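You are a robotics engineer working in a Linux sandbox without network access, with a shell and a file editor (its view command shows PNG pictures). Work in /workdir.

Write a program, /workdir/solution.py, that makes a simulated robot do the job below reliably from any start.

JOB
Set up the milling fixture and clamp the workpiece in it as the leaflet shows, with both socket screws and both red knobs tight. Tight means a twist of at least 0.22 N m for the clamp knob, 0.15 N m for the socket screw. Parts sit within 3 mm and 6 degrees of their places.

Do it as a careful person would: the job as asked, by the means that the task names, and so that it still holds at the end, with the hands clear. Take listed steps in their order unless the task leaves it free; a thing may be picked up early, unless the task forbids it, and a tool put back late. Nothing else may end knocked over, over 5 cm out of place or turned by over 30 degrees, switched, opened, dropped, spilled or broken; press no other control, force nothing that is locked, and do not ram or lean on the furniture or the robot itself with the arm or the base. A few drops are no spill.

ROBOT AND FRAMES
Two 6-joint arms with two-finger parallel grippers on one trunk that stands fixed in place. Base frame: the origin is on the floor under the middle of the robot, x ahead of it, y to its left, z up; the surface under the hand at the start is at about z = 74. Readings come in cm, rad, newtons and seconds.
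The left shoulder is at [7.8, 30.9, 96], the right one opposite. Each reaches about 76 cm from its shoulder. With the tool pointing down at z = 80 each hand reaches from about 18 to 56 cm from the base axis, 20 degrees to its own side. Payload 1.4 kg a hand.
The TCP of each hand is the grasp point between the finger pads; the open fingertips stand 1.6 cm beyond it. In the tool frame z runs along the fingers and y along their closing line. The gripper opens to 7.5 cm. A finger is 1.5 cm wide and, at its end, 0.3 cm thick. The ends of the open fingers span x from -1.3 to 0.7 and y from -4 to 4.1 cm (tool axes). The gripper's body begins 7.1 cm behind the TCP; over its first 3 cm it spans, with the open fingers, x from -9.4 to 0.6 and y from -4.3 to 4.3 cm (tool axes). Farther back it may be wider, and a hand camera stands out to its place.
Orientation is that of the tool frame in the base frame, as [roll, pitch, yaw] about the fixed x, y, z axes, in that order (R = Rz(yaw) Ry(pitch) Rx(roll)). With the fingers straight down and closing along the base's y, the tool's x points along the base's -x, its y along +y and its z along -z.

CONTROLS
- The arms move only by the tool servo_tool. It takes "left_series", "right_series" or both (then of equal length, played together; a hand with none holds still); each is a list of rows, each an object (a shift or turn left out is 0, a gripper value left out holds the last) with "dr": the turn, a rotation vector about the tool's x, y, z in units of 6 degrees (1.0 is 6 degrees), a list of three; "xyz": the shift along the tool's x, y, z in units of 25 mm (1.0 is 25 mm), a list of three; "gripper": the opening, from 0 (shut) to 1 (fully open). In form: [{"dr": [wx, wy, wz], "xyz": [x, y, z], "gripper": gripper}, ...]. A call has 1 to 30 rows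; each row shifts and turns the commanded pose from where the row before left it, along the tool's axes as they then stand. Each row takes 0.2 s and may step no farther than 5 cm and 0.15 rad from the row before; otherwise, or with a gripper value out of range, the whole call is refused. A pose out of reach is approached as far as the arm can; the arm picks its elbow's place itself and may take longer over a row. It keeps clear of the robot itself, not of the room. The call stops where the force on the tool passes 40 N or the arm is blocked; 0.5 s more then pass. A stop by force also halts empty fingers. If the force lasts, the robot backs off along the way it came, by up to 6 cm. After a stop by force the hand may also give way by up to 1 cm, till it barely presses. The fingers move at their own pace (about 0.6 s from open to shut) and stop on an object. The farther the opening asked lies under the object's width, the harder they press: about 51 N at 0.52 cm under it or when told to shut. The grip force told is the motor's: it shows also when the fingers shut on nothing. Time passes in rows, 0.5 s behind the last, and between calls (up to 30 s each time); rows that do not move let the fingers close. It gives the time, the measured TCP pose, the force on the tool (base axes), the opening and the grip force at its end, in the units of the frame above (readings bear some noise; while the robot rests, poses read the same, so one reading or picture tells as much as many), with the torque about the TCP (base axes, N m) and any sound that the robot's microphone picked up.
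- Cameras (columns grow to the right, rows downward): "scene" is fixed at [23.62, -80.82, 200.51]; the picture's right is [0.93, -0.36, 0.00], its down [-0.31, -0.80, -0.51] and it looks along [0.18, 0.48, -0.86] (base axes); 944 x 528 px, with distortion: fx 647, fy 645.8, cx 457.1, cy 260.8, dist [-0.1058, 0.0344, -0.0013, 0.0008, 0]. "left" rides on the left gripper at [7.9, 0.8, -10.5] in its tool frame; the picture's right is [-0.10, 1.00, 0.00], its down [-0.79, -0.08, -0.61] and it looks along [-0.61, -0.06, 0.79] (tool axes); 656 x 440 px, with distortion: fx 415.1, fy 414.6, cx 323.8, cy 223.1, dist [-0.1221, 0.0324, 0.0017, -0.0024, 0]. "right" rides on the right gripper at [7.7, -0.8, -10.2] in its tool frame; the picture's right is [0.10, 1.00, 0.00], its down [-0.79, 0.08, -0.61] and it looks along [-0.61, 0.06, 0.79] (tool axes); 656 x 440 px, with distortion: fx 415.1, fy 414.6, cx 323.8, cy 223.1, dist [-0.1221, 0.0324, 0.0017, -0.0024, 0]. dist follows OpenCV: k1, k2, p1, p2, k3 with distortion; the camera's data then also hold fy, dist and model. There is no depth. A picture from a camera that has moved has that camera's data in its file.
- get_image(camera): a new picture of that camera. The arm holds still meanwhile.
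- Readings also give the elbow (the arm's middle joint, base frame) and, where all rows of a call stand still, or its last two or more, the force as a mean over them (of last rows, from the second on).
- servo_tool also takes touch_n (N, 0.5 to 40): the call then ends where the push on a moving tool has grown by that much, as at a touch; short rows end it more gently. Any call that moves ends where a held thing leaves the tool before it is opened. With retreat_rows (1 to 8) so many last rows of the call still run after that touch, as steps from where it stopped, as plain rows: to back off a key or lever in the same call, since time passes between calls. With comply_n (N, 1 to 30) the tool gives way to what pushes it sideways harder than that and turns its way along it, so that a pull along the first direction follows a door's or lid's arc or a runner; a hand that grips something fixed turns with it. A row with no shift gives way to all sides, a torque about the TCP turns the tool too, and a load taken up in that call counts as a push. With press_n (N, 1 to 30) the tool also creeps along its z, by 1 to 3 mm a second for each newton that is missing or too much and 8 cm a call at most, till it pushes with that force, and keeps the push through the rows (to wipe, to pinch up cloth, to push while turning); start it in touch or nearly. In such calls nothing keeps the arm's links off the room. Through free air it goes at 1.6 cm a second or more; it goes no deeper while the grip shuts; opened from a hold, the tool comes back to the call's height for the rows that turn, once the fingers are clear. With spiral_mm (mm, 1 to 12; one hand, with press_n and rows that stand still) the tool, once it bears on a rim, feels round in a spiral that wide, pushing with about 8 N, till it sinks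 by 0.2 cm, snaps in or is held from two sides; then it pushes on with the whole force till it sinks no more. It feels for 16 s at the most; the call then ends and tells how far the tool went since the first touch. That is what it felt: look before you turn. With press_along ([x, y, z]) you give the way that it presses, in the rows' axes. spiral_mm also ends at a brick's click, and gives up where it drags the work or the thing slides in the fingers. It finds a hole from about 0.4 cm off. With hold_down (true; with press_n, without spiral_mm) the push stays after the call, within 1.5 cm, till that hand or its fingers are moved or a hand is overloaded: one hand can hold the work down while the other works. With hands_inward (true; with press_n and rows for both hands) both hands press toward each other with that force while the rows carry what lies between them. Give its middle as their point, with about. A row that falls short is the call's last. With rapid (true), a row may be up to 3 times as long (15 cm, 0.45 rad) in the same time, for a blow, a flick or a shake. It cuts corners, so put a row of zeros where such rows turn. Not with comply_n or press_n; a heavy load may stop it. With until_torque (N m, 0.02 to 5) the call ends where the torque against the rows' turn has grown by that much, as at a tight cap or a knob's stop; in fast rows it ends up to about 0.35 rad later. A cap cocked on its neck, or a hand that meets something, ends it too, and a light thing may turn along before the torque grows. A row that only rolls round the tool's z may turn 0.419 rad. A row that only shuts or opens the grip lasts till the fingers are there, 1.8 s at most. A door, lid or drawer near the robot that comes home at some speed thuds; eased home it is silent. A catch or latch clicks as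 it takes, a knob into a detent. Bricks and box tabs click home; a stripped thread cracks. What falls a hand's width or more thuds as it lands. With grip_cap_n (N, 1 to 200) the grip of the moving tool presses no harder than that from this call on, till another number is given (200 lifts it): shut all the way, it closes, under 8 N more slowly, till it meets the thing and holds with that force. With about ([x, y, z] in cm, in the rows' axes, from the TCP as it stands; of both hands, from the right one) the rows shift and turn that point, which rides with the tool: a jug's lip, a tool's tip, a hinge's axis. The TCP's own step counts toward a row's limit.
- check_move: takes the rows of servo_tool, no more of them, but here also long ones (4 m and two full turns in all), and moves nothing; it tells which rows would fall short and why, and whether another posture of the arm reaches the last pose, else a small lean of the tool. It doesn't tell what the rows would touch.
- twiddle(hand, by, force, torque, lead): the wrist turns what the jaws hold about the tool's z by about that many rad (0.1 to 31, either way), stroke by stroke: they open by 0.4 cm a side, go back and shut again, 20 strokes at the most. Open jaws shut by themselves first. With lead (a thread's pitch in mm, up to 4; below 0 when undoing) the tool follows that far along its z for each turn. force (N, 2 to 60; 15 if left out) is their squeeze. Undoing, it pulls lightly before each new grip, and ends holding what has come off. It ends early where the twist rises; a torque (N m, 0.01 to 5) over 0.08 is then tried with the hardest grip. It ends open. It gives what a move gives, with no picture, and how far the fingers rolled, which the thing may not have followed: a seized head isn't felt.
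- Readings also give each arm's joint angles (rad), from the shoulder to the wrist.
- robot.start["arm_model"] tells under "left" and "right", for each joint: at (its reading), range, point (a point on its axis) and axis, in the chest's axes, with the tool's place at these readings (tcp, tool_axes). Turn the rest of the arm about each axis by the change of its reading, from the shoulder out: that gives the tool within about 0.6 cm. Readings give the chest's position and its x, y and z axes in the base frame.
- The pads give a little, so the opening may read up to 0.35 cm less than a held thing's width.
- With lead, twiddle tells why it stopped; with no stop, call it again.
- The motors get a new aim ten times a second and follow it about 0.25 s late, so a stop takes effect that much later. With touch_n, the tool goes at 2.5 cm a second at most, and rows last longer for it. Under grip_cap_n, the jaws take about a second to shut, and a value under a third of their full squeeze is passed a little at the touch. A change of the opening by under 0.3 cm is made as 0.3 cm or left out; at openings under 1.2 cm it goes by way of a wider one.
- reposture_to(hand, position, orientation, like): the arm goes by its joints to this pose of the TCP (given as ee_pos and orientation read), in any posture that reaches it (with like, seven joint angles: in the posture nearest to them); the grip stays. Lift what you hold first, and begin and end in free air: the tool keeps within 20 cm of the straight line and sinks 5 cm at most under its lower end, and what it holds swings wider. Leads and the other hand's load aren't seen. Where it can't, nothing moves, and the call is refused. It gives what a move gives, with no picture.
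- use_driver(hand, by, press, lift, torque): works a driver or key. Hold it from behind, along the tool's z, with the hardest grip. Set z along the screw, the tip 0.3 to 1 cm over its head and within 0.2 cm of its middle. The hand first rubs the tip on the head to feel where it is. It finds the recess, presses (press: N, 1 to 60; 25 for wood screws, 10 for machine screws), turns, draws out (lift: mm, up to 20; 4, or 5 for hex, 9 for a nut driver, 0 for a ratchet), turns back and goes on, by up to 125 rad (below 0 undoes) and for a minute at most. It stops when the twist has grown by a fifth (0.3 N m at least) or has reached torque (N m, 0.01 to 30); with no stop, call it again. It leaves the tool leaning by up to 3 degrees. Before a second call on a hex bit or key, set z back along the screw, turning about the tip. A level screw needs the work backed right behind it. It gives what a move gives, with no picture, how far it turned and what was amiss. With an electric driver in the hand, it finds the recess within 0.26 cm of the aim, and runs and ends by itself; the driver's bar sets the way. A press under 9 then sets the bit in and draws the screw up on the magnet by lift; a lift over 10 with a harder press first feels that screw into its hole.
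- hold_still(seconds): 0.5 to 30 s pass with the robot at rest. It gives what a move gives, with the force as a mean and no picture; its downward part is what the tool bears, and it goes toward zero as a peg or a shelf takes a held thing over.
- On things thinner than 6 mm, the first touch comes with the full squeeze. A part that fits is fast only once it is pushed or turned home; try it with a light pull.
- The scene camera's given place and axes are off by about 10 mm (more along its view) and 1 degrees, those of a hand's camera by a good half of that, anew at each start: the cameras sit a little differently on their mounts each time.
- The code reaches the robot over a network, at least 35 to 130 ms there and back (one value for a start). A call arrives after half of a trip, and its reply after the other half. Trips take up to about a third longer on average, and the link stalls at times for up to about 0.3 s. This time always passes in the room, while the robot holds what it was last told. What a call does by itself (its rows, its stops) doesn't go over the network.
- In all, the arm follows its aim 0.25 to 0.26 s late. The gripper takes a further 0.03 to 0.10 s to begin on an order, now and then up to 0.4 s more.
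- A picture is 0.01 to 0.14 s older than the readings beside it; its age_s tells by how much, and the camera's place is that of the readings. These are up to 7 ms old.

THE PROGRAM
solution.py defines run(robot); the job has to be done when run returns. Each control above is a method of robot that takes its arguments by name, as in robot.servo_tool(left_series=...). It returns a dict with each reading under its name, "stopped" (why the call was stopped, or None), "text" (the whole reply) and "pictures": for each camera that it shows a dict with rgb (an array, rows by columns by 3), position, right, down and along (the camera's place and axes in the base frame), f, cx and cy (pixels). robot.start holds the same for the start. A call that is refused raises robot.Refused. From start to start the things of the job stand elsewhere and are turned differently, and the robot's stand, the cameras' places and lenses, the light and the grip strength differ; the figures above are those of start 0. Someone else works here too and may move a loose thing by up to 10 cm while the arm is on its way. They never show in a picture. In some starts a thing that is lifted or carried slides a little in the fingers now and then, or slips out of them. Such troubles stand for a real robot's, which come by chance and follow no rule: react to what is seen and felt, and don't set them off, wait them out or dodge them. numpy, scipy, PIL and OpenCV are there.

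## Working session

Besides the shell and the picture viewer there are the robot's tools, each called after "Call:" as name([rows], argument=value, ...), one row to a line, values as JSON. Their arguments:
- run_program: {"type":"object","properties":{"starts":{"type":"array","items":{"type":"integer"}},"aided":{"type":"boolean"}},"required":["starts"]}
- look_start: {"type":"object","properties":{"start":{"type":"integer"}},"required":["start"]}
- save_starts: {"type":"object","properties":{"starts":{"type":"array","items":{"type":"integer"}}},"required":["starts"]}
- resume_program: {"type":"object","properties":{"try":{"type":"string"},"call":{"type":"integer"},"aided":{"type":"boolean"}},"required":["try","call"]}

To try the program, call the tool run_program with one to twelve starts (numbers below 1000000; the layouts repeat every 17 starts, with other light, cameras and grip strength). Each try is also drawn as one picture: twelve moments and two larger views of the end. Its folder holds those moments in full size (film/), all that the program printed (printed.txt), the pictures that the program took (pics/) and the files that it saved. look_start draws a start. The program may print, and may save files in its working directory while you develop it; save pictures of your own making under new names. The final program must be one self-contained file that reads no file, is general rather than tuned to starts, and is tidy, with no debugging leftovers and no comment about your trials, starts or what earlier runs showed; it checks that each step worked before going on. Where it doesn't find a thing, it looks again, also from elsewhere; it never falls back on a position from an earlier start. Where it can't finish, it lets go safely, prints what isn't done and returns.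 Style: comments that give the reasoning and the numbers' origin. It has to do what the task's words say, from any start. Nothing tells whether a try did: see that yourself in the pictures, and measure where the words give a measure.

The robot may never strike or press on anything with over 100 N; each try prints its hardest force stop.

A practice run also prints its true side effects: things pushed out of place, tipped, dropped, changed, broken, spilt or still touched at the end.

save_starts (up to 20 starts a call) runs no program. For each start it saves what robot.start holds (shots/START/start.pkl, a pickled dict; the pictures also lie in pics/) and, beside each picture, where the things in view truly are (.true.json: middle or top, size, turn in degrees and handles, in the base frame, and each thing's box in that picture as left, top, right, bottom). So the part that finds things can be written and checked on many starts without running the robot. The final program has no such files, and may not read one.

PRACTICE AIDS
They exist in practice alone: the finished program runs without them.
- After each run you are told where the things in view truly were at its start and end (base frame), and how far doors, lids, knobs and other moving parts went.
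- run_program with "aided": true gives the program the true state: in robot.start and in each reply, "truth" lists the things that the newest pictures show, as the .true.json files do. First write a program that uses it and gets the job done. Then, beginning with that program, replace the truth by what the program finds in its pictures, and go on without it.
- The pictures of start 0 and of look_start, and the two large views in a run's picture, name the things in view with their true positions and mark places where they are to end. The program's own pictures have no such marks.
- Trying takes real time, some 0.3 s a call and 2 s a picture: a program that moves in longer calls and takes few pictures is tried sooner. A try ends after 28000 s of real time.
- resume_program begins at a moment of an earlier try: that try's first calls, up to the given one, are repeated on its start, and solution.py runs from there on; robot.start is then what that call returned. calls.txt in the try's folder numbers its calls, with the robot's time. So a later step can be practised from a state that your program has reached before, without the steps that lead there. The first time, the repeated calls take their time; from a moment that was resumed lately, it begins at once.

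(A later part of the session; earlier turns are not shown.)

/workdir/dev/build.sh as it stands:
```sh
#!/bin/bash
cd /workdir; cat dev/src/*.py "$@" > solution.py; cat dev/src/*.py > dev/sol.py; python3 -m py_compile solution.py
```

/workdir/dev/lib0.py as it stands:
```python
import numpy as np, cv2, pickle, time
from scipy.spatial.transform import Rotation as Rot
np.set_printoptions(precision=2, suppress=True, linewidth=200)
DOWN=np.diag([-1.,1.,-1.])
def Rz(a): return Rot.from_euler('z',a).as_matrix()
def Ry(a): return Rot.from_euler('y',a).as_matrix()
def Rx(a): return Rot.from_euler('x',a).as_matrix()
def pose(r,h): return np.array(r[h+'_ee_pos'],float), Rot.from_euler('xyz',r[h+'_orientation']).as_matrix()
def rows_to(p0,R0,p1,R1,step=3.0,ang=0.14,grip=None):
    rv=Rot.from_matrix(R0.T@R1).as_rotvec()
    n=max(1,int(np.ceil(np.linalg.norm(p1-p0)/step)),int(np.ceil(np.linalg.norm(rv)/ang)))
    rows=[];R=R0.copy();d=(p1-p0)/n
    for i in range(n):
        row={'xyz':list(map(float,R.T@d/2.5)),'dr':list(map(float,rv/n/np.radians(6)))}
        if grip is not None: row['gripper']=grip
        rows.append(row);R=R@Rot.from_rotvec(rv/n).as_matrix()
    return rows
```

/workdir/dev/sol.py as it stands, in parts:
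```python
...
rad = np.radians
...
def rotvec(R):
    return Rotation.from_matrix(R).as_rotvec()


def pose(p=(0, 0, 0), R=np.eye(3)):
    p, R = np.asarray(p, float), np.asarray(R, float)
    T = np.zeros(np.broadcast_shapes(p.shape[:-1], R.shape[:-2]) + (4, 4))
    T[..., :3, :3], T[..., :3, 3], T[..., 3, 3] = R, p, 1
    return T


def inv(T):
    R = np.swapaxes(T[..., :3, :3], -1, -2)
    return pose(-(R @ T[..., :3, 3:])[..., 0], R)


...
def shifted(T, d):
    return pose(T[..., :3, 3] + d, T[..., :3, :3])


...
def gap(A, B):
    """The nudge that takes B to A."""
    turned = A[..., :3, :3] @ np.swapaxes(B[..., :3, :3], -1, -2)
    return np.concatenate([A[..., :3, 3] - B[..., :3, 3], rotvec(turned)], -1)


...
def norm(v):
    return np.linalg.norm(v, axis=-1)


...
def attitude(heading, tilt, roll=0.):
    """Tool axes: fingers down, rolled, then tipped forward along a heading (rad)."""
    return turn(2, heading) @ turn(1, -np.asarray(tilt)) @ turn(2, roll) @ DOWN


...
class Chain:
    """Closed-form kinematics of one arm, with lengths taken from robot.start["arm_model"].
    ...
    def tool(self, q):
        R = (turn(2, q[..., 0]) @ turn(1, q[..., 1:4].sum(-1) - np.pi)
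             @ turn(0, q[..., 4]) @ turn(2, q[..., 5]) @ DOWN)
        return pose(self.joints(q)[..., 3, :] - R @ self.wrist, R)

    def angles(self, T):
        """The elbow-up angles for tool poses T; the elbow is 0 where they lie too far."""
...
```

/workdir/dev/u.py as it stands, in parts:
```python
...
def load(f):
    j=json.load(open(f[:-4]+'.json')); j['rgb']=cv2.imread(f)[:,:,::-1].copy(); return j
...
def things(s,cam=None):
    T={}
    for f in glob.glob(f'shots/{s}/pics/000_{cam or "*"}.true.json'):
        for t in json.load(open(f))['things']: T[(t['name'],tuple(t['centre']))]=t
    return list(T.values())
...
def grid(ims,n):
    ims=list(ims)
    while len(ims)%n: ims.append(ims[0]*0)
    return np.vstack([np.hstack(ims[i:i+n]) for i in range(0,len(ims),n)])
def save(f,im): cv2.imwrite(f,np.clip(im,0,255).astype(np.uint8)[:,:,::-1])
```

View /workdir/start0/pics/000_scene.png

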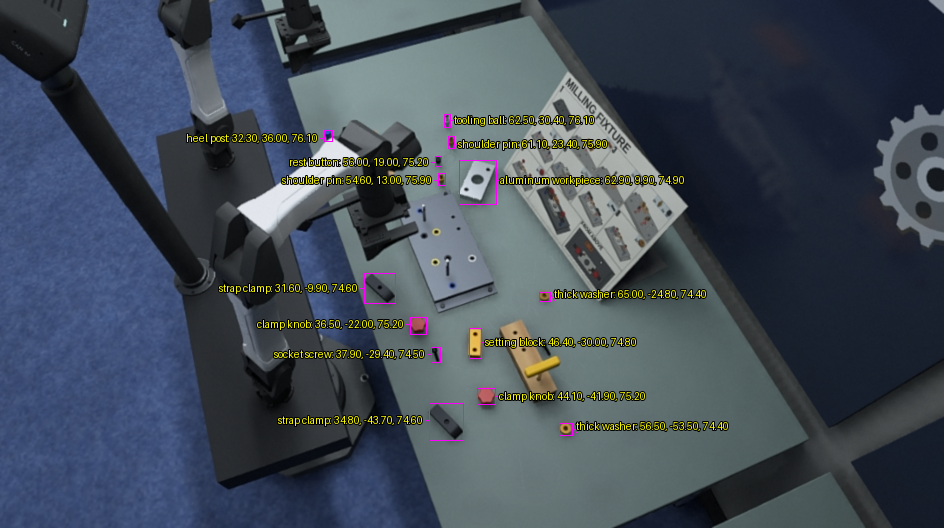

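```bash
cd /workdir && ls runs runs/006_start0 runs/006_start0/pics | head -150 | tr '\n' ' '; ls v dev; cat dev/kid4.py; cat dev/tip.py; cat dev/an2.py
```

```text
runs: 002_start0 003_start0 004_start0 004_start1 005_start0 006_start0 006_start1 006_start6 007_start0 008_start0 008_start9 009_start0 009_start9  runs/006_start0: calls.txt film film.png log.pkl pics printed.txt solution.py  runs/006_start0/pics: 000_left.json 000_left.png 000_right.json 000_right.png 000_scene.json 000_scene.png 006_right.json 006_right.png 008_right.json 008_right.png 011_right.json 011_right.png 013_right.json 013_right.png 015_right.json 015_right.png 018_right.json 018_right.png 022_right.json 022_right.png 025_right.json 025_right.png 028_right.json 028_right.png 030_right.json 030_right.png 033_right.json 033_right.png 036_right.json 036_right.png 038_right.json 038_right.png 041_right.json 041_right.png 044_right.json 044_right.png 046_right.json 046_right.png 049_right.json 049_right.png 051_right.json 051_right.png 054_right.json 054_right.png 056_right.json 056_right.png 059_right.json 059_right.png 061_right.json 061_right.png 064_right.json 064_right.png 066_right.json 066_right.png 069_right.json 069_right.png 071_right.json 071_right.png 074_right.json 074_right.png 076_right.json 076_right.png 079_right.json 079_right.png 082_right.json 082_right.png 084_right.json 084_right.png 086_right.json 086_right.png 089_right.json 089_right.png 091_right.json 091_right.png 094_right.json 094_right.png 096_right.json 096_right.png 099_right.json 099_right.png 101_right.json 101_right.png 104_right.json 104_right.png 106_right.json 106_right.png 108_right.json 108_right.png 111_right.json 111_right.png 113_right.json 113_right.png 116_right.json 116_right.png 118_right.json 118_right.png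 120_right.json 120_right.png 123_right.json 123_right.png 125_right.json 125_right.png 127_right.json 127_right.png 130_right.json 130_right.png 132_right.json 132_right.png 139_left.json 139_left.png 141_left.json 141_left.png 143_left.json 143_left.png 145_left.json 145_left.png 147_left.json 147_left.png 149_left.json 149_left.png 153_left.json 153_left.png 155_left.json 155_left.png 157_left.json dev:
D.pkl
D2.pkl
D3.pkl
an1.py
an2.py
ba.py
build.sh
e1.py
kid.py
kid2.py
kid3.py
kid4.py
lib0.py
lib1.py
pl.py
pose.py
sol.py
src
tip.py
tips.pkl
u.py

v:
a.png
m0.png
m1.png
m2.png
from u import *
exec(open('dev/lib0.py').read());exec(open('dev/lib1.py').read())
DATA=pickle.load(open('dev/D3.pkl','rb'));T=pickle.load(open('dev/tips.pkl','rb'))
def rv(v): return Rot.from_rotvec(v).as_matrix()
def fkv(k,Q,ex=None):
    n=len(Q);R=np.tile(np.eye(3),(n,1,1));t=np.zeros((n,3));P=[];A=[]
    for i in range(6):
        P.append(R@k.pt[i]+t);A.append(R@k.ax[i])
        M=rv(np.outer(Q[:,i]-k.at[i],k.ax[i]))
        if ex is not None: M=rv(ex[i])@M
        t=t+np.einsum('nij,nj->ni',R,k.pt[i]-M@k.pt[i]);R=R@M
    return R@k.tcp+t,R@k.R,P,A
groups={'off':(6,.03),'ct':(3,.6),'cr':(3,.01),'bk':(6,.001),'grav':(6,.004),'bt':(3,.3),'br':(2,.01),'ax':(18,.005),'ecc':(12,.005),'sc':(6,.01)}
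glob_={'pl':(3,1.),'yaw':(1,.02),'scale':(1,.005)}
for s in (0,1,6):
    m,chest,log=pickle.load(open(f'runs/006_start{s}/log.pkl','rb')); K={h:Kin(m[h],np.array(chest)) for h in m}
    G={}
    for h in K:
        S=DATA[s,h];Q=np.array([d['q'] for d in S]); p,R,P,A=fkv(K[h],Q)
        pts=[(P[1]+P[2])/2,(P[2]+P[3])/2,P[3]*.5+P[4]*.5,P[5]*.5+p*.5]; ms=[1.4,1.0,.8,.9]; first=[1,2,3,5]
        g=np.array([sum(mm*(np.cross(x-P[j],[0,0,-.0981])*A[j]).sum(1) for x,mm,f in zip(pts,ms,first) if f>=j) for j in range(6)]).T
        G[h]=dict(tc=np.mean([d['tc'] for d in S],0),Rc=Rot.from_matrix([d['Rc'] for d in S]).mean().as_matrix(),Q=Q,g=g,sg=np.sign(np.array([d['qc'] for d in S])-Q),c=np.array([d['c'] for d in S]),R=np.array([d['R'] for d in S]),C=S[0]['C'],pic=S[0]['l']['pic'],
          L=np.array([np.linalg.cholesky(np.linalg.inv(np.linalg.inv(d['A']+1e-3*np.eye(6))*.5+np.diag([.02]*3+[.0005]*3)**2)).T for d in S]))
    for extra in ([],['yaw'],['scale'],['grav'],['bt'],['br'],['ax'],['ecc'],['sc'],['yaw','scale','grav']):
        use=['off','ct','cr','pl']+extra
        def unpack(v):
            i=0;o={}
            for h in ('right','left',''):
                for k,(n,sd) in (groups if h else glob_).items():
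                    if k in use: o[h,k]=v[i:i+n]*sd;i+=n
                    else: o[h,k]=np.zeros(n)
            return o,i
        def errs(v):
            o,_=unpack(v);out=[]
            for h in K:
                g=G[h];Q=g['Q']
                p,R,_,_=fkv(K[h],Q+o[h,'off']-(np.array([3,1.35,.3,.2,2,.9])*.001+o[h,'bk'])*g['sg']+o[h,'grav']*g['g']*[0,1,1,3,3,3]+o[h,'ecc'][:6]*np.sin(2*Q)+o[h,'ecc'][6:]*np.cos(2*Q)+o[h,'sc']*Q,o[h,'ax'].reshape(6,3) if 'ax' in use else None)
                B=rv(np.r_[o[h,'br'],0]);p=(p-K[h].pt[0])@B.T+K[h].pt[0]+o[h,'bt'];R=B@R
                tc=g['tc']+o[h,'ct'];Rc=g['Rc']@rv(o[h,'cr'])
                Y=rv([0,0,o['','yaw'][0]])
                c=((p+R@tc-g['C']-o['','pl'])@Y)*(1+o['','scale'])+g['C'];M=Y.T@R@Rc
                out.append(np.einsum('nij,nj->ni',g['L'],np.c_[c-g['c'],Rot.from_matrix(M@g['R'].transpose(0,2,1)).as_rotvec()]).ravel())
                out.append((proj(g['pic'],[[.62,-3.9,1.48],[.62,3.9,1.48]],tc,Rc)-T[s,h]).ravel()/1.)
            return np.concatenate(out)
        n=unpack(np.zeros(999))[1]
        r=least_squares(lambda v:np.r_[errs(v),v],np.zeros(n),loss='soft_l1',f_scale=2);o,_=unpack(r.x)
        print(s,extra,round(r.cost),o['','pl'],[(1000*o[h,k]).round().astype(int).tolist() for k in extra for h in ('right','left','') if (h,k) in o and k not in('ax','ecc')])
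from u import *
def tips(ims,p):
    g=np.percentile([cv2.GaussianBlur(i.astype(np.float32).mean(2),(0,0),.6) for i in ims],75,axis=0).astype(np.float32)
    out=[]
    for x0,x1 in ((160,290),(370,500)):
        w=g[120:260,x0:x1]; bg=np.median(w[:15]); fg=np.percentile(w[-30:],20)
        a=np.clip((bg-w)/(bg-fg),0,1)
        n,L,S,C=cv2.connectedComponentsWithStats((a>.5).astype(np.uint8)); k=1+S[1:,4].argmax()
        top=S[k,1]; col=np.nonzero(L[top+1]==k)[0].mean()
        ci=int(round(col))
        bg=np.median(w[top-8:top-3,ci-8:ci+9]); fg=np.percentile(w[top+4:top+10,ci-2:ci+3],30)
        a=np.clip((bg-w[top-4:top+8,ci-10:ci+11])/(bg-fg),0,1)
        pr=a[:,9:12].mean(1); i=np.argmax(pr>.5); v=top-4+i-(pr[i]-.5)/(pr[i]-pr[i-1])
        rows=np.clip(a-.2,0,.6); cen=(rows*np.arange(-10,11)).sum(1)/(rows.sum(1)+1e-9)
        u=ci+np.interp(v+3,np.arange(top-4,top+8),cen)
        out.append([x0+u,120+v])
    return np.array(out),g
if __name__=='__main__':
    T={};V=[]
    for s in (0,1,6):
        for h in ('right','left'):
            fs=sorted(glob.glob(f'runs/006_start{s}/pics/*{h}.png'))[7:]
            ims=[load(f)['rgb'] for f in fs]
            t,g=tips(ims,None);T[s,h]=t
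            print(s,h,t.ravel(),np.std([tips(ims[i::4],None)[0].ravel() for i in range(4)],0))
            for u in t:
                x,y=np.round(u).astype(int); w=cv2.resize(g[y-15:y+35,x-20:x+20],None,fx=4,fy=4,interpolation=cv2.INTER_CUBIC); V.append(np.dstack([w*1.5]*3))
    pickle.dump(T,open('dev/tips.pkl','wb')); save('v/a.png',grid(V,6))
from sol import *
import pickle
np.set_printoptions(precision=2, suppress=True, linewidth=200)
ALL=[]
for s in (0,9):
  m,chest,log=pickle.load(open(f'runs/009_start{s}/log.pkl','rb'))
  for h in ('right','left'):
    ch=Chain(m[h],np.array(chest));L=[l for l in log if l['h']==h]
    q,d,qc,qm=[np.array([l[k] for l in L]) for k in('q','d','qc','qm')]
    lev=np.abs(ch.levers(q))
    def res(v):
        c=ch.angles(pose(v[:3],rot(v[3:6]/100))@ch.tool(qc))
        return 1000*(c-qm)-d*(v[6:12]+v[12:18]*lev)+v[18:24]*ch.levers(q)
    r=least_squares(lambda v:np.r_[res(v).ravel()/2,v[12:18]/60,v[18:]/10],np.zeros(24),loss='soft_l1');v=r.x;e=res(v)
    ec=np.array([ch.jacobian(a,ch.tool(a)[:3,3])[:3]@b/100 for a,b in zip(q,e)])
    print(s,h,v[:6],'d0',v[6:12].round(),'d1',v[12:18].round(),'sag',v[18:].round(),'sd',e.std(0),'mm',ec.std(0))
    ALL+=list(np.c_[q[:,2],d[:,1:4],e[:,1:4],ec])
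ALL=np.array(ALL)
for a,b in ((0,.5),(.5,.8),(.8,1.2),(1.2,1.6),(1.6,3)):
    k=(ALL[:,0]>a)&(ALL[:,0]<b);print(a,b,k.sum(),ALL[k,4:].std(0))
for dd in itertools.product((-1,1),repeat=3):
    k=(ALL[:,1:4]==dd).all(1);print(dd,k.sum(),ALL[k,4:].mean(0),ALL[k,4:].std(0))
```

```bash
cd /workdir && python3 - <<'E'
import sys; sys.path.insert(0,'dev')
from u import *
for s in range(17):
    T=things(s)
    print(s, '; '.join(f"{t['name'].split()[-1][:5]} {t['centre'][0]:.0f},{t['centre'][1]:.0f}" for t in sorted(T,key=lambda t:t['name'])))
print(json.dumps(things(0)[:3]))
E
```

```text
0 workp 63,10; knob 36,-22; knob 44,-42; post 32,36; post 37,10; butto 56,19; butto 44,13; block 46,-30; pin 61,23; pin 55,13; screw 38,-29; clamp 32,-10; clamp 35,-44; washe 56,-54; washe 65,-25; ball 62,30
1 workp 68,37; knob 31,-29; knob 37,-23; post 53,33; post 32,19; butto 48,44; butto 51,52; block 40,10; pin 60,24; pin 36,21; screw 68,-36; clamp 35,0; clamp 41,-13; washe 47,-30; washe 47,-36; ball 60,10
2 workp 55,25; knob 48,-59; knob 66,-31; post 58,1; post 44,5; butto 45,10; butto 49,12; block 55,-7; pin 27,-6; pin 52,3; screw 55,-19; clamp 30,-24; clamp 27,-46; washe 48,-66; washe 35,-48; ball 43,20
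3 workp 74,2; knob 38,-41; knob 50,-53; post 60,21; post 67,-11; butto 57,4; butto 36,21; block 44,-50; pin 38,7; pin 36,3; screw 57,-30; clamp 55,-38; clamp 70,-25; washe 41,-26; washe 38,-52; ball 53,24
4 workp 51,12; knob 30,-47; knob 28,-24; post 29,6; post 24,4; butto 61,13; block 44,-29; pin 33,5; pin 52,22; screw 46,-53; screw 33,-28; clamp 27,-8; clamp 37,-62; washe 59,-23; washe 42,-39; ball 26,0
5 workp 55,17; knob 42,-48; knob 40,-36; post 46,13; post 33,12; butto 32,7; butto 31,-20; block 29,-41; pin 30,3; pin 39,37; screw 29,-11; clamp 62,-32; clamp 40,-27; washe 34,-49; washe 28,-31; ball 59,-4
6 workp 68,14; knob 42,-11; knob 39,-31; post 64,5; post 57,36; butto 52,27; butto 35,35; block 72,-34; pin 59,27; pin 40,-1; screw 50,-24; clamp 41,-44; clamp 35,-11; washe 42,-23; washe 50,-46; ball 37,29
7 workp 64,14; knob 38,-42; knob 39,-56; post 50,25; post 38,6; butto 51,29; butto 60,22; block 36,-9; pin 33,6; pin 32,31; screw 48,-39; clamp 35,-24; clamp 33,-33; washe 45,-32; washe 50,-54; ball 31,22
8 workp 54,16; knob 39,-31; knob 38,-64; post 43,1; post 58,25; butto 66,5; butto 67,1; block 47,-37; pin 33,-8; pin 31,7; screw 30,-31; clamp 36,-43; clamp 66,-28; washe 56,-65; washe 34,-35; ball 37,-6
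9 workp 66,21; knob 36,-50; knob 42,-12; post 37,24; post 35,30; butto 44,16; butto 37,0; block 52,-20; pin 56,22; pin 62,11; screw 56,-54; screw 65,-4; clamp 43,-20; clamp 38,7; washe 69,-12; ball 36,34
10 workp 64,27; knob 45,-57; knob 61,-20; post 62,13; block 43,24; butto 38,21; butto 60,-3; block 39,-47; pin 30,31; screw 36,-12; screw 64,-11; clamp 38,-33; clamp 31,-13; washe 33,-24; washe 42,-26; ball 33,-3
11 workp 55,32; knob 41,-14; knob 48,-35; post 33,7; post 56,41; butto 52,50; butto 30,37; block 62,10; pin 46,28; pin 48,54; screw 65,-14; clamp 37,-43; clamp 33,-2; washe 36,-29; washe 33,-34; ball 34,12
12 workp 78,12; knob 48,-39; knob 68,-24; post 53,11; post 37,25; butto 38,5; butto 52,8; block 47,-32; pin 36,8; pin 43,-10; screw 56,-29; clamp 40,-42; clamp 55,-54; washe 48,-54; washe 37,-6; ball 63,18
13 workp 47,28; knob 41,-44; knob 34,-44; post 52,2; post 28,-7; butto 43,16; butto 25,15; block 56,-20; pin 36,40; pin 33,12; screw 28,-21; clamp 35,-54; clamp 27,4; washe 38,-27; washe 34,-22; ball 27,25
14 workp 59,13; knob 46,-50; knob 55,-48; post 42,-12; post 67,23; butto 56,19; butto 41,3; block 42,-24; pin 37,5; pin 72,-3; screw 51,-37; screw 42,-44; clamp 43,-35; clamp 54,-59; washe 38,-16; ball 67,-9
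15 workp 50,23; knob 33,-31; knob 28,-20; post 36,48; post 50,40; butto 26,10; butto 30,13; block 62,-21; pin 62,2; pin 50,33; screw 28,-11; clamp 35,-22; clamp 28,-3; washe 40,-37; washe 39,-49; ball 58,0
16 workp 63,26; knob 47,-31; knob 73,-26; post 58,41; post 43,48; butto 39,14; butto 52,36; block 33,-3; pin 44,43; pin 33,6; screw 47,-41; clamp 39,-47; clamp 46,-20; washe 32,-15; washe 67,1; ball 60,-2
[{"name": "rest button", "centre": [56.0, 19.0, 75.2], "size": [1.6, 1.6, 2.4], "yaw": -86.0, "tilt": 0, "foot_top_z": [74.0, 76.4]}, {"name": "rest button", "centre": [43.6, 13.3, 75.2], "size": [1.6, 1.6, 2.4], "yaw": -178.0, "tilt": 0, "foot_top_z": [74.0, 76.4], "box": [62, 204, 85, 226]}, {"name": "shoulder pin", "centre": [61.1, 23.4, 75.9], "size": [1.6, 1.6, 3.9], "yaw": 106.0, "tilt": 0, "foot_top_z": [74.0, 77.9]}]
```

```bash
cd /workdir && python3 - <<'E'
import sys; sys.path.insert(0,'dev')
from u import *
fs=sorted(glob.glob('runs/006_start0/pics/*right.png'))
ims=[load(f)['rgb'] for f in fs[3::9][:6]]
save('v/a.png',grid(ims,3))
print(fs[3::9][:6])
for d in ('002_start0','003_start0','004_start0','004_start1','005_start0'):
    print(d,len(glob.glob(f'runs/{d}/pics/*.png')))
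E
cat runs/009_start0/printed.txt | tail -30
```

```text
['runs/006_start0/pics/011_right.png', 'runs/006_start0/pics/036_right.png', 'runs/006_start0/pics/059_right.png', 'runs/006_start0/pics/082_right.png', 'runs/006_start0/pics/104_right.png', 'runs/006_start0/pics/125_right.png']
002_start0 9
003_start0 11
004_start0 3
004_start1 3
005_start0 3
[ 2.   26.4  25.23  7.4 ] [ -4.41  -0.   -16.63] [-2.58 -1.54  0.12 -1.3  -1.54 -2.06] [3.02 2.06 2.81 1.78 1.54 2.06] [ 0. -0.  0. -0.  0.  0.]
[ 2.   26.4  25.23  7.41] [ -4.4   -0.   -16.62] [-3.02 -1.54  0.12 -1.3  -1.54 -2.06] [2.58 2.06 2.81 1.78 1.54 2.06] [ 0.  0.  0.  0. -0. -0.]
```

View /workdir/v/a.png

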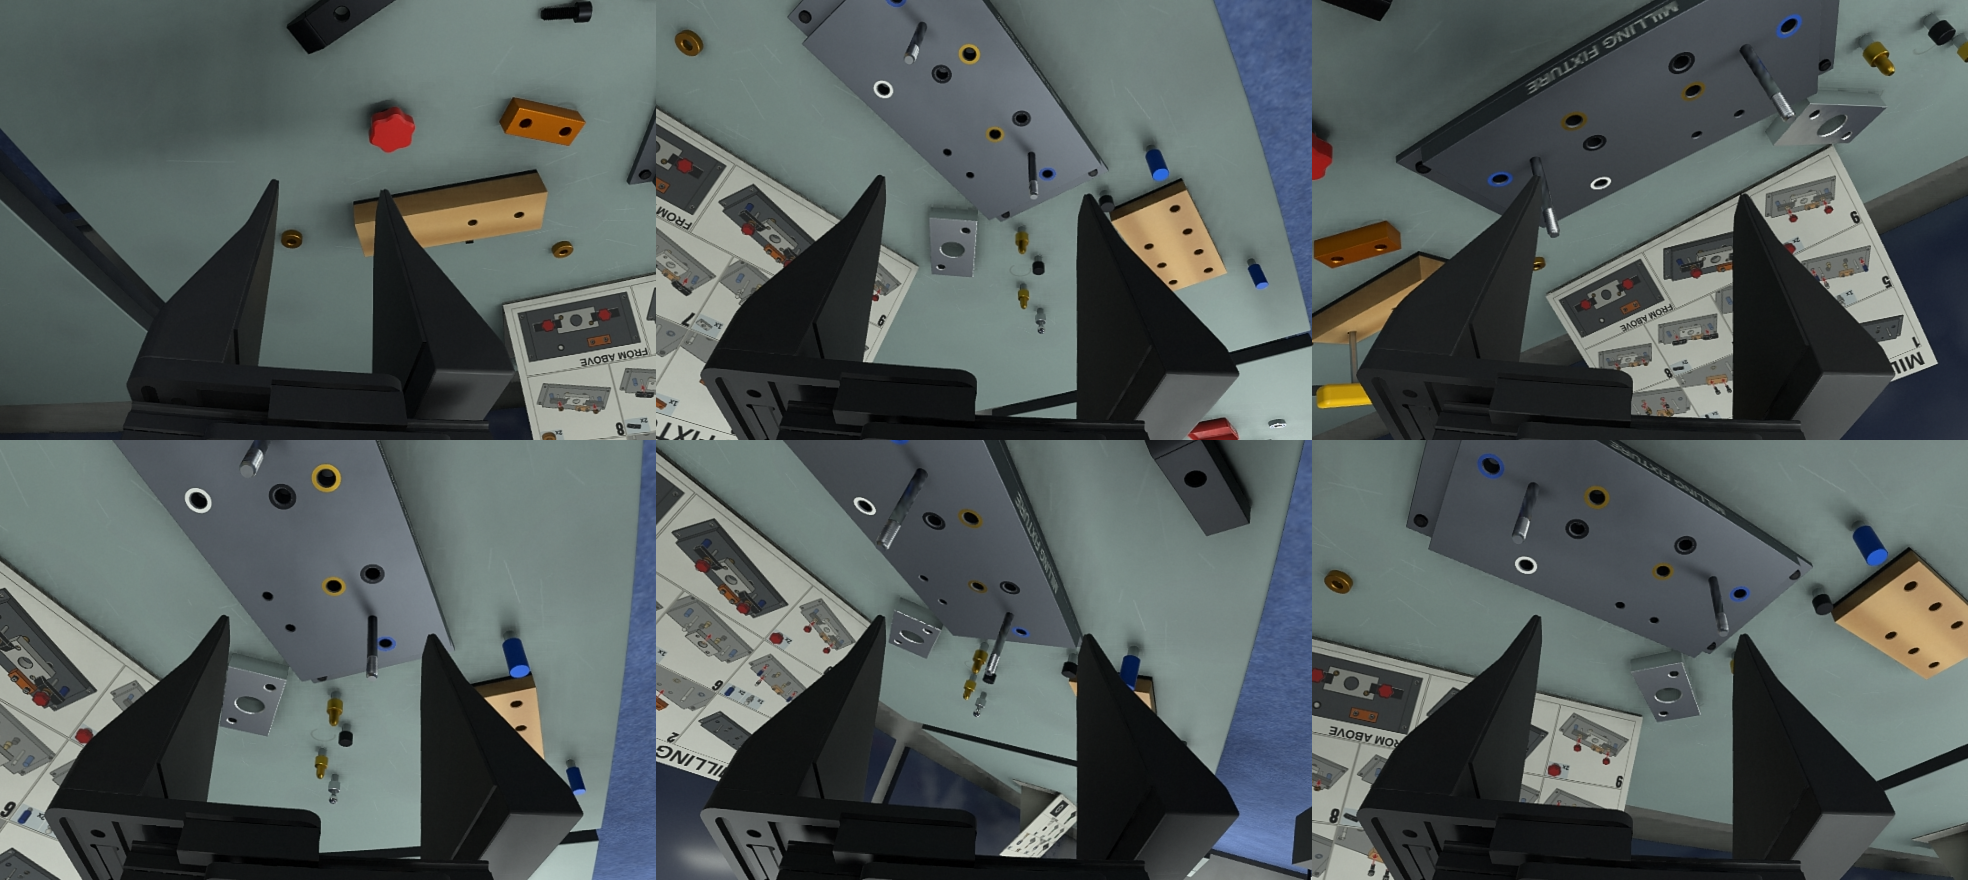

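```bash
cd /workdir && cat > dev/e2.py <<'E'
import pickle
np.set_printoptions(precision=2, suppress=True, linewidth=200)
def run(robot):
    h='right'; sg=-1
    D=np.array([7,28,16,23,18,17])*1e-3
    ch=Chain(robot.start['arm_model'][h],np.array(robot.start['chest position']))
    rd=lambda r:pose(r[h+'_ee_pos'],Rotation.from_euler('xyz',r[h+'_orientation']).as_matrix())
    cmd=rd(robot.start)
    print(robot.check_move(right_series=[{'xyz':[0,0,0]}])['text'])
    print(robot.check_move(right_series=[{'xyz':[-20,0,0]}])['text'])
    def follow(qs,**k):
        nonlocal cmd
        rows=[]
        qq=[ch.angles(cmd)]
        for q in qs: qq+=line(qq[-1],q)
        for q in qq[1:]:
            T=ch.tool(q);d=inv(cmd)@T;cmd=T
            rows.append({'xyz':(d[:3,3]/2.5).tolist(),'dr':(rotvec(d[:3,:3])/rad(6)).tolist()})
        for i in range(0,len(rows),30): r=robot.servo_tool(**{h+'_series':rows[i:i+30]},**k)
        if r['stopped'] or 'reach' in r['text']: print(r['stopped'],[l for l in r['text'].split('\n') if 'reach' in l])
        return r
    def line(q0,q1):
        n=1
        while True:
            qs=np.linspace(q0,q1,n+1);T=ch.tool(qs);g=gap(T[1:],T[:-1])
            if norm(g[:,:3]).max()<4.5 and norm(g[:,3:]).max()<.14: return list(qs[1:])
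            n+=1
    T0=pose([30,-52,86],attitude(-.5,.2)); q=ch.angles(T0)
    def probe(tag):
        out=[]
        for d in (np.ones(6),-np.ones(6)):
            qb=q-d*(.025+D)
            r=follow([qb,qb]+[q+d*(D-.025*(1-k/5)) for k in range(6)]+[q+d*D])
            out.append(1000*(ch.angles(rd(r))-q))
        print(tag,'mid',(out[0]+out[1])/2,'half',(out[0]-out[1])/2,r['t'])
    def sync(T):
        nonlocal cmd
        r=robot.reposture_to(hand=h,position=T[:3,3].tolist(),orientation=Rotation.from_matrix(T[:3,:3]).as_euler('xyz').tolist())
        print('repost',r['t'],r['text'][:150].replace('\n',' | '),1000*(ch.angles(rd(r))-ch.angles(T)))
        cmd=T
    probe('start');probe('start')
    sync(cmd);probe('sync same');
    sync(shifted(T0,[1,2,3]));probe('sync off')
    sync(shifted(T0,[-3,-2,5]));probe('sync off')
    follow([ch.angles(shifted(T0,[0,0,-7]))])
    r=follow([ch.angles(shifted(T0,[0,0,-7-k])) for k in range(1,9)],touch_n=4); print(r['text']); cmd=rd(r)
    follow([ch.angles(shifted(cmd,[0,0,5]))]); probe('after touch')
    sync(cmd);probe('sync')
    follow([ch.angles(shifted(T0,[0,0,-8]))])
    for k in range(1,9):
        r=follow([ch.angles(shifted(T0,[0,0,-8-k]))]); print(-8-k,gap(rd(r),cmd),r['right_ft_force'],r['right_wrist_torque'])
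    follow([ch.angles(T0)]); probe('after plain press')
    follow([ch.angles(shifted(T0,[0,0,-8]))])
    r=robot.servo_tool(right_series=[{}]*15,press_n=8); print(r['text']); cmd=rd(r)
    follow([ch.angles(shifted(cmd,[0,0,5]))]); probe('after press_n')
    sync(cmd);probe('sync')
    r=robot.servo_tool(right_series=[{'gripper':0}]); print(r['text'])
    r=robot.servo_tool(right_series=[{'gripper':.3}]); print(r['text'])
    probe('after grip')
E
dev/build.sh dev/e2.py
```

```text
(no output)
```

Call:
run_program(starts=[0])

```text
start 0: the program ran to its end; ended at 85 s after 47 calls; force stops 1, the hardest at 44 N; side effects: none; picture: runs/010_start0/film.png
truly, at the start (base frame, cm): rest button middle [56.0, 19.0, 75.2], turned -86.0 degrees; rest button middle [43.6, 13.3, 75.2], turned -178.0 degrees; shoulder pin middle [61.1, 23.4, 75.9], turned 106.0 degrees; shoulder pin middle [54.6, 13.0, 75.9], turned 173.0 degrees; heel post middle [32.3, 36.0, 76.1], turned 127.0 degrees; heel post middle [37.0, 10.3, 76.1], turned -26.0 degrees; tooling ball middle [62.5, 30.4, 76.1], turned -54.0 degrees; aluminum workpiece middle [62.9, 9.9, 74.9], turned -131.0 degrees; strap clamp middle [31.6, -9.9, 74.6], turned 115.0 degrees; thick washer middle [56.5, -53.5, 74.4], turned 152.0 degrees; strap clamp middle [34.8, -43.7, 74.6], turned 113.0 degrees; thick washer middle [65.0, -24.8, 74.4], turned -133.0 degrees; setting block middle [46.4, -30.0, 74.8], turned 67.0 degrees; clamp knob middle [36.5, -22.0, 75.2], turned 49.0 degrees; clamp knob middle [44.1, -41.9, 75.2], turned -138.0 degrees; socket screw middle [37.9, -29.4, 74.5], turned -153.0 degrees
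truly, at the end (base frame, cm): rest button middle [56.0, 19.0, 75.2], turned -86.0 degrees; rest button middle [43.6, 13.3, 75.2], turned -178.0 degrees; shoulder pin middle [61.1, 23.4, 75.9], turned 106.0 degrees; shoulder pin middle [54.6, 13.0, 75.9], turned 173.0 degrees; heel post middle [32.3, 36.0, 76.1], turned 127.0 degrees; heel post middle [37.0, 10.3, 76.1], turned -26.0 degrees; tooling ball middle [62.5, 30.4, 76.1], turned -54.0 degrees; aluminum workpiece middle [62.9, 9.9, 74.9], turned -131.0 degrees; strap clamp middle [31.6, -9.9, 74.6], turned 115.0 degrees; thick washer middle [56.5, -53.5, 74.4], turned 152.0 degrees; strap clamp middle [34.8, -43.7, 74.6], turned 113.0 degrees; thick washer middle [65.0, -24.8, 74.4], turned -133.0 degrees; setting block middle [46.4, -30.0, 74.8], turned 67.0 degrees; clamp knob middle [36.5, -22.0, 75.2], turned 49.0 degrees; clamp knob middle [44.1, -41.9, 75.2], turned -138.0 degrees; socket screw middle [37.9, -29.4, 74.5], turned -153.0 degrees
-0.223]
right_elbow: [16.5, -39.41, 119.5]
right joints allow a turn about the tool's z of: [2.269, -1.92]
chest position: [0.01, -0.0, 96.0]
chest axes: [[1.0, 0.0, 0.0], [0.0, 1.0, 0.0], [0.0, 0.0, 1.0]]
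stops so far: 1, the hardest at 44 N
after press_n mid [  4.09  17.62  23.37 -24.63  -2.57  -3.39] half [ 1.18  3.19 -0.75  3.8   2.5   1.56] 71.5
repost 72.2 t: 72.2 | left_ee_pos: [28.06, 42.99, 98.53] | left_orientation: [3.138, -0.031, -3.128] | left_ft_force: [-0.1, -0.5, -0.1] | left_wrist_torque: [0.02, -0.02 [ 5.01 24.9  21.38 -3.89 13.65 10.34]
sync mid [ 1.82  4.76  3.47 -0.52 -0.06 -1.53] half [ 0.12  3.93 -3.31  3.42  1.85  6.44] 77.4
t: 78.5
left_ee_pos: [28.06, 42.99, 98.53]
left_orientation: [3.138, -0.031, -3.128]
left_ft_force: [0.1, -1.4, 0.2]
left_mean force: [0.05, -0.38, -0.25]
left_wrist_torque: [0.0, 0.0, 0.03]
left_opening: 7.5
left_grasp_force: 0.0
left_joint angles: [-0.449, 0.112, 0.0, 1.693, 1.365, 1.587, -0.435]
left_elbow: [10.39, 32.11, 122.2]
right_ee_pos: [30.01, -51.97, 85.9]
right_orientation: [-3.141, 0.201, 2.636]
right_ft_force: [0.3, 1.1, -1.6]
right_mean force: [0.18, 0.07, -1.03]
right_wrist_torque: [0.05, 0.0, 0.03]
right_opening: 0.0
right_grasp_force: 39.3
right_joint angles: [-0.735, 0.284, 0.0, 1.977, 0.684, 1.525, -0.223]
right_elbow: [13.03, -36.3, 121.31]
right joints allow a turn about the tool's z of: [2.269, -1.92]
chest position: [0.01, -0.0, 96.0]
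chest axes: [[1.0, 0.0, 0.0], [0.0, 1.0, 0.0], [0.0, 0.0, 1.0]]
stops so far: 1, the hardest at 44 N
t: 79.5
left_ee_pos: [28.06, 42.99, 98.53]
left_orientation: [3.138, -0.031, -3.128]
left_ft_force: [-0.6, 0.3, 0.7]
left_mean force: [0.06, 0.17, 0.03]
left_wrist_torque: [0.01, 0.0, -0.02]
left_opening: 7.5
left_grasp_force: 0.1
left_joint angles: [-0.449, 0.112, 0.0, 1.693, 1.365, 1.587, -0.435]
left_elbow: [10.39, 32.11, 122.2]
right_ee_pos: [30.11, -52.07, 86.06]
right_orientation: [-3.14, 0.208, 2.635]
right_ft_force: [-0.9, 0.5, -1.3]
right_mean force: [0.35, -0.08, -1.13]
right_wrist_torque: [0.04, 0.03, 0.02]
right_opening: 2.2
right_grasp_force: 0.0
right_joint angles: [-0.735, 0.279, 0.0, 1.977, 0.682, 1.527, -0.223]
right_elbow: [12.89, -36.21, 121.4]
right joints allow a turn about the tool's z of: [2.269, -1.92]
chest position: [0.01, -0.0, 96.0]
chest axes: [[1.0, 0.0, 0.0], [0.0, 1.0, 0.0], [0.0, 0.0, 1.0]]
stops so far: 1, the hardest at 44 N
after grip mid [ 2.44  7.4   2.16 -0.79  0.   -2.09] half [-1.02  2.23 -0.62  1.87  3.84  7.54] 84.6
```

```bash
cd /workdir && grep -v -E '^(left_|chest|right_(joint|elbow|opening|grasp)|right joints)' runs/010_start0/printed.txt | cut -c1-420 | head -80; cat runs/010_start0/calls.txt | cut -c1-150 | sed -n 15,40p
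```

```text
every row is in reach
right hand would fall short: row 1 (row 1: joint 4 at its end (1 is at the shoulder); short by 45.8 cm and 0.0 rad; no clear posture reaches the last pose from here)
start mid [-0.88  6.25  4.12 -1.75  1.63  0.18] half [ 0.84  0.35 -0.29  2.47  1.98  2.73] 7.2
start mid [ 1.62  6.99  4.89 -3.65  2.14 -2.78] half [-1.68  3.97 -4.27  4.01  4.76  7.7 ] 12.4
repost 13.1 t: 13.1 | left_ee_pos: [28.06, 42.99, 98.53] | left_orientation: [3.138, -0.031, -3.128] | left_ft_force: [0.0, 0.1, -0.5] | left_wrist_torque: [0.02, 0.03, 0 [ 8.44 29.19 21.1  14.9  14.53  6.11]
sync same mid [-1.91  3.9   4.16 -0.12  0.95  1.16] half [ 0.11  2.89 -1.91  1.93  1.4   5.42] 18.2
repost 19.0 t: 19.0 | left_ee_pos: [28.06, 42.99, 98.53] | left_orientation: [3.138, -0.031, -3.128] | left_ft_force: [-0.2, 0.3, -0.1] | left_wrist_torque: [0.0, 0.02, - [ -4.02  20.25  22.31 -41.43  11.64  20.07]
sync off mid [-0.81  7.13  3.17 -1.31  1.    0.13] half [-0.2  -1.69  3.52  1.45  2.92  5.74] 24.4
repost 25.2 t: 25.2 | left_ee_pos: [28.06, 42.99, 98.53] | left_orientation: [3.138, -0.031, -3.128] | left_ft_force: [0.0, 0.4, -0.1] | left_wrist_torque: [0.03, 0.03, 0 [  3.89  16.82  17.78 -54.07 -18.02 -28.13]
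sync off mid [ 0.02  0.85  8.49 -3.34 -0.75  3.6 ] half [1.72 3.11 0.21 2.07 1.01 3.47] 30.5
stopped in row 6 (right hand): the force on the tool changed by as much as was asked; the commanded pose now lies on the row's line, as far along as the tool got []
t: 34.3
right_ee_pos: [30.34, -52.33, 75.63]
right_orientation: [-3.14, 0.213, 2.646]
right_ft_force: [-0.2, 1.1, 5.1]
right_wrist_torque: [-0.2, 0.1, -0.02]
stopped in row 6 (right hand): the force on the tool changed by as much as was asked; the commanded pose now lies on the row's line, as far along as the tool got
after touch mid [ 1.1   4.93  5.25 -2.31 -1.57 -3.27] half [ 1.56  3.67 -1.88  3.91  2.41  5.59] 40.5
repost 41.3 t: 41.3 | left_ee_pos: [28.06, 42.99, 98.53] | left_orientation: [3.138, -0.031, -3.128] | left_ft_force: [0.1, 0.1, 0.4] | left_wrist_torque: [-0.01, 0.01, - [ 5.84 27.91 23.19 16.15 14.59  8.74]
sync mid [ 0.39  5.93 -1.59  2.52  0.64 -1.14] half [-0.24  3.88 -2.41  4.86  2.84  5.92] 46.4
-9 [ 0.31 -0.19  0.75 -0.   -0.01 -0.  ] [0.3, -0.3, 0.3] [0.04, 0.0, 0.02]
-10 [ 0.25 -0.15  0.73 -0.   -0.   -0.  ] [-0.7, -0.7, 0.5] [0.05, -0.02, 0.02]
-11 [ 0.31 -0.2   0.73 -0.   -0.01 -0.  ] [0.1, -0.9, 0.4] [0.04, 0.0, -0.01]
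-12 [ 0.46 -0.45  1.57 -0.01 -0.01 -0.  ] [-1.7, 1.8, 8.9] [-0.21, 0.2, -0.08]
-13 [ 0.45 -0.45  2.5  -0.01 -0.01 -0.  ] [-1.7, 2.9, 17.4] [-0.36, 0.3, -0.13]
-14 [ 0.47 -0.44  3.46 -0.01 -0.01 -0.  ] [-3.9, 4.4, 27.1] [-0.06, 0.17, 0.0]
-15 [ 0.35 -0.32  4.11 -0.01 -0.   -0.  ] [-6.0, 4.4, 33.8] [0.0, 0.15, 0.02]
stopped in row 1 (right hand): the force on the tool passed its limit at 44 N (the readings are from after the stop); the commanded pose is now the measured one []
-16 [ 0.47 -0.46  5.56 -0.01 -0.   -0.  ] [1.1, 2.0, 7.9] [-0.29, 0.19, -0.01]
after plain press mid [   3.02  -52.1  -137.82  195.29   -5.76   -6.24] half [-0.27 -5.67 10.27 -0.38  2.84  6.34] 60.5
t: 65.2
right_ee_pos: [31.48, -53.2, 79.02]
right_orientation: [-3.136, 0.215, 2.639]
right_ft_force: [-0.2, -0.8, 0.4]
right_mean force: [0.04, 0.03, 1.0]
right_wrist_torque: [0.07, 0.02, 0.04]
stops so far: 1, the hardest at 44 N
after press_n mid [  4.09  17.62  23.37 -24.63  -2.57  -3.39] half [ 1.18  3.19 -0.75  3.8   2.5   1.56] 71.5
repost 72.2 t: 72.2 | left_ee_pos: [28.06, 42.99, 98.53] | left_orientation: [3.138, -0.031, -3.128] | left_ft_force: [-0.1, -0.5, -0.1] | left_wrist_torque: [0.02, -0.02 [ 5.01 24.9  21.38 -3.89 13.65 10.34]
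sync mid [ 1.82  4.76  3.47 -0.52 -0.06 -1.53] half [ 0.12  3.93 -3.31  3.42  1.85  6.44] 77.4
t: 78.5
right_ee_pos: [30.01, -51.97, 85.9]
right_orientation: [-3.141, 0.201, 2.636]
right_ft_force: [0.3, 1.1, -1.6]
right_mean force: [0.18, 0.07, -1.03]
right_wrist_torque: [0.05, 0.0, 0.03]
stops so far: 1, the hardest at 44 N
t: 79.5
right_ee_pos: [30.11, -52.07, 86.06]
right_orientation: [-3.14, 0.208, 2.635]
right_ft_force: [-0.9, 0.5, -1.3]
right_mean force: [0.35, -0.08, -1.13]
right_wrist_torque: [0.04, 0.03, 0.02]
stops so far: 1, the hardest at 44 N
after grip mid [ 2.44  7.4   2.16 -0.79  0.   -2.09] half [-1.02  2.23 -0.62  1.87  3.84  7.54] 84.6
15 30.5 s servo_tool
16 31.5 s servo_tool
17 34.3 s servo_tool
18 35.2 s servo_tool
19 38.0 s servo_tool
20 40.5 s servo_tool
21 41.3 s reposture_to
22 43.9 s servo_tool
23 46.4 s servo_tool
24 47.5 s servo_tool
25 48.3 s servo_tool
26 49.1 s servo_tool
27 49.8 s servo_tool
28 50.6 s servo_tool
29 51.3 s servo_tool
30 52.1 s servo_tool
31 52.8 s servo_tool
32 53.8 s servo_tool
33 55.2 s servo_tool
34 57.9 s servo_tool
35 60.5 s servo_tool
36 61.6 s servo_tool
37 65.2 s servo_tool
38 66.2 s servo_tool
39 68.9 s servo_tool
40 71.5 s servo_tool
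```

```bash
cd /workdir
python3 - <<'E'
import sys; sys.path.insert(0,'dev')
from u import *
import pickle
for d in ('002_start0','003_start0','005_start0'):
    print(sorted(glob.glob(f'runs/{d}/pics/*.png')))
fs=sorted(glob.glob('runs/003_start0/pics/*.png'))
ims=[cv2.resize(load(f)['rgb'],(656,440)) for f in fs if '/000_' not in f]
save('v/a.png',grid([np.clip(255*(i/255.)**.7,0,255) for i in ims],3))
E
```

```text
['runs/002_start0/pics/000_left.png', 'runs/002_start0/pics/000_right.png', 'runs/002_start0/pics/000_scene.png', 'runs/002_start0/pics/005_right.png', 'runs/002_start0/pics/008_right.png', 'runs/002_start0/pics/010_right.png', 'runs/002_start0/pics/012_right.png', 'runs/002_start0/pics/014_right.png', 'runs/002_start0/pics/015_scene.png']
['runs/003_start0/pics/000_left.png', 'runs/003_start0/pics/000_right.png', 'runs/003_start0/pics/000_scene.png', 'runs/003_start0/pics/003_right.png', 'runs/003_start0/pics/006_right.png', 'runs/003_start0/pics/008_right.png', 'runs/003_start0/pics/010_right.png', 'runs/003_start0/pics/012_right.png', 'runs/003_start0/pics/016_right.png', 'runs/003_start0/pics/018_right.png', 'runs/003_start0/pics/020_right.png']
['runs/005_start0/pics/000_left.png', 'runs/005_start0/pics/000_right.png', 'runs/005_start0/pics/000_scene.png']
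```

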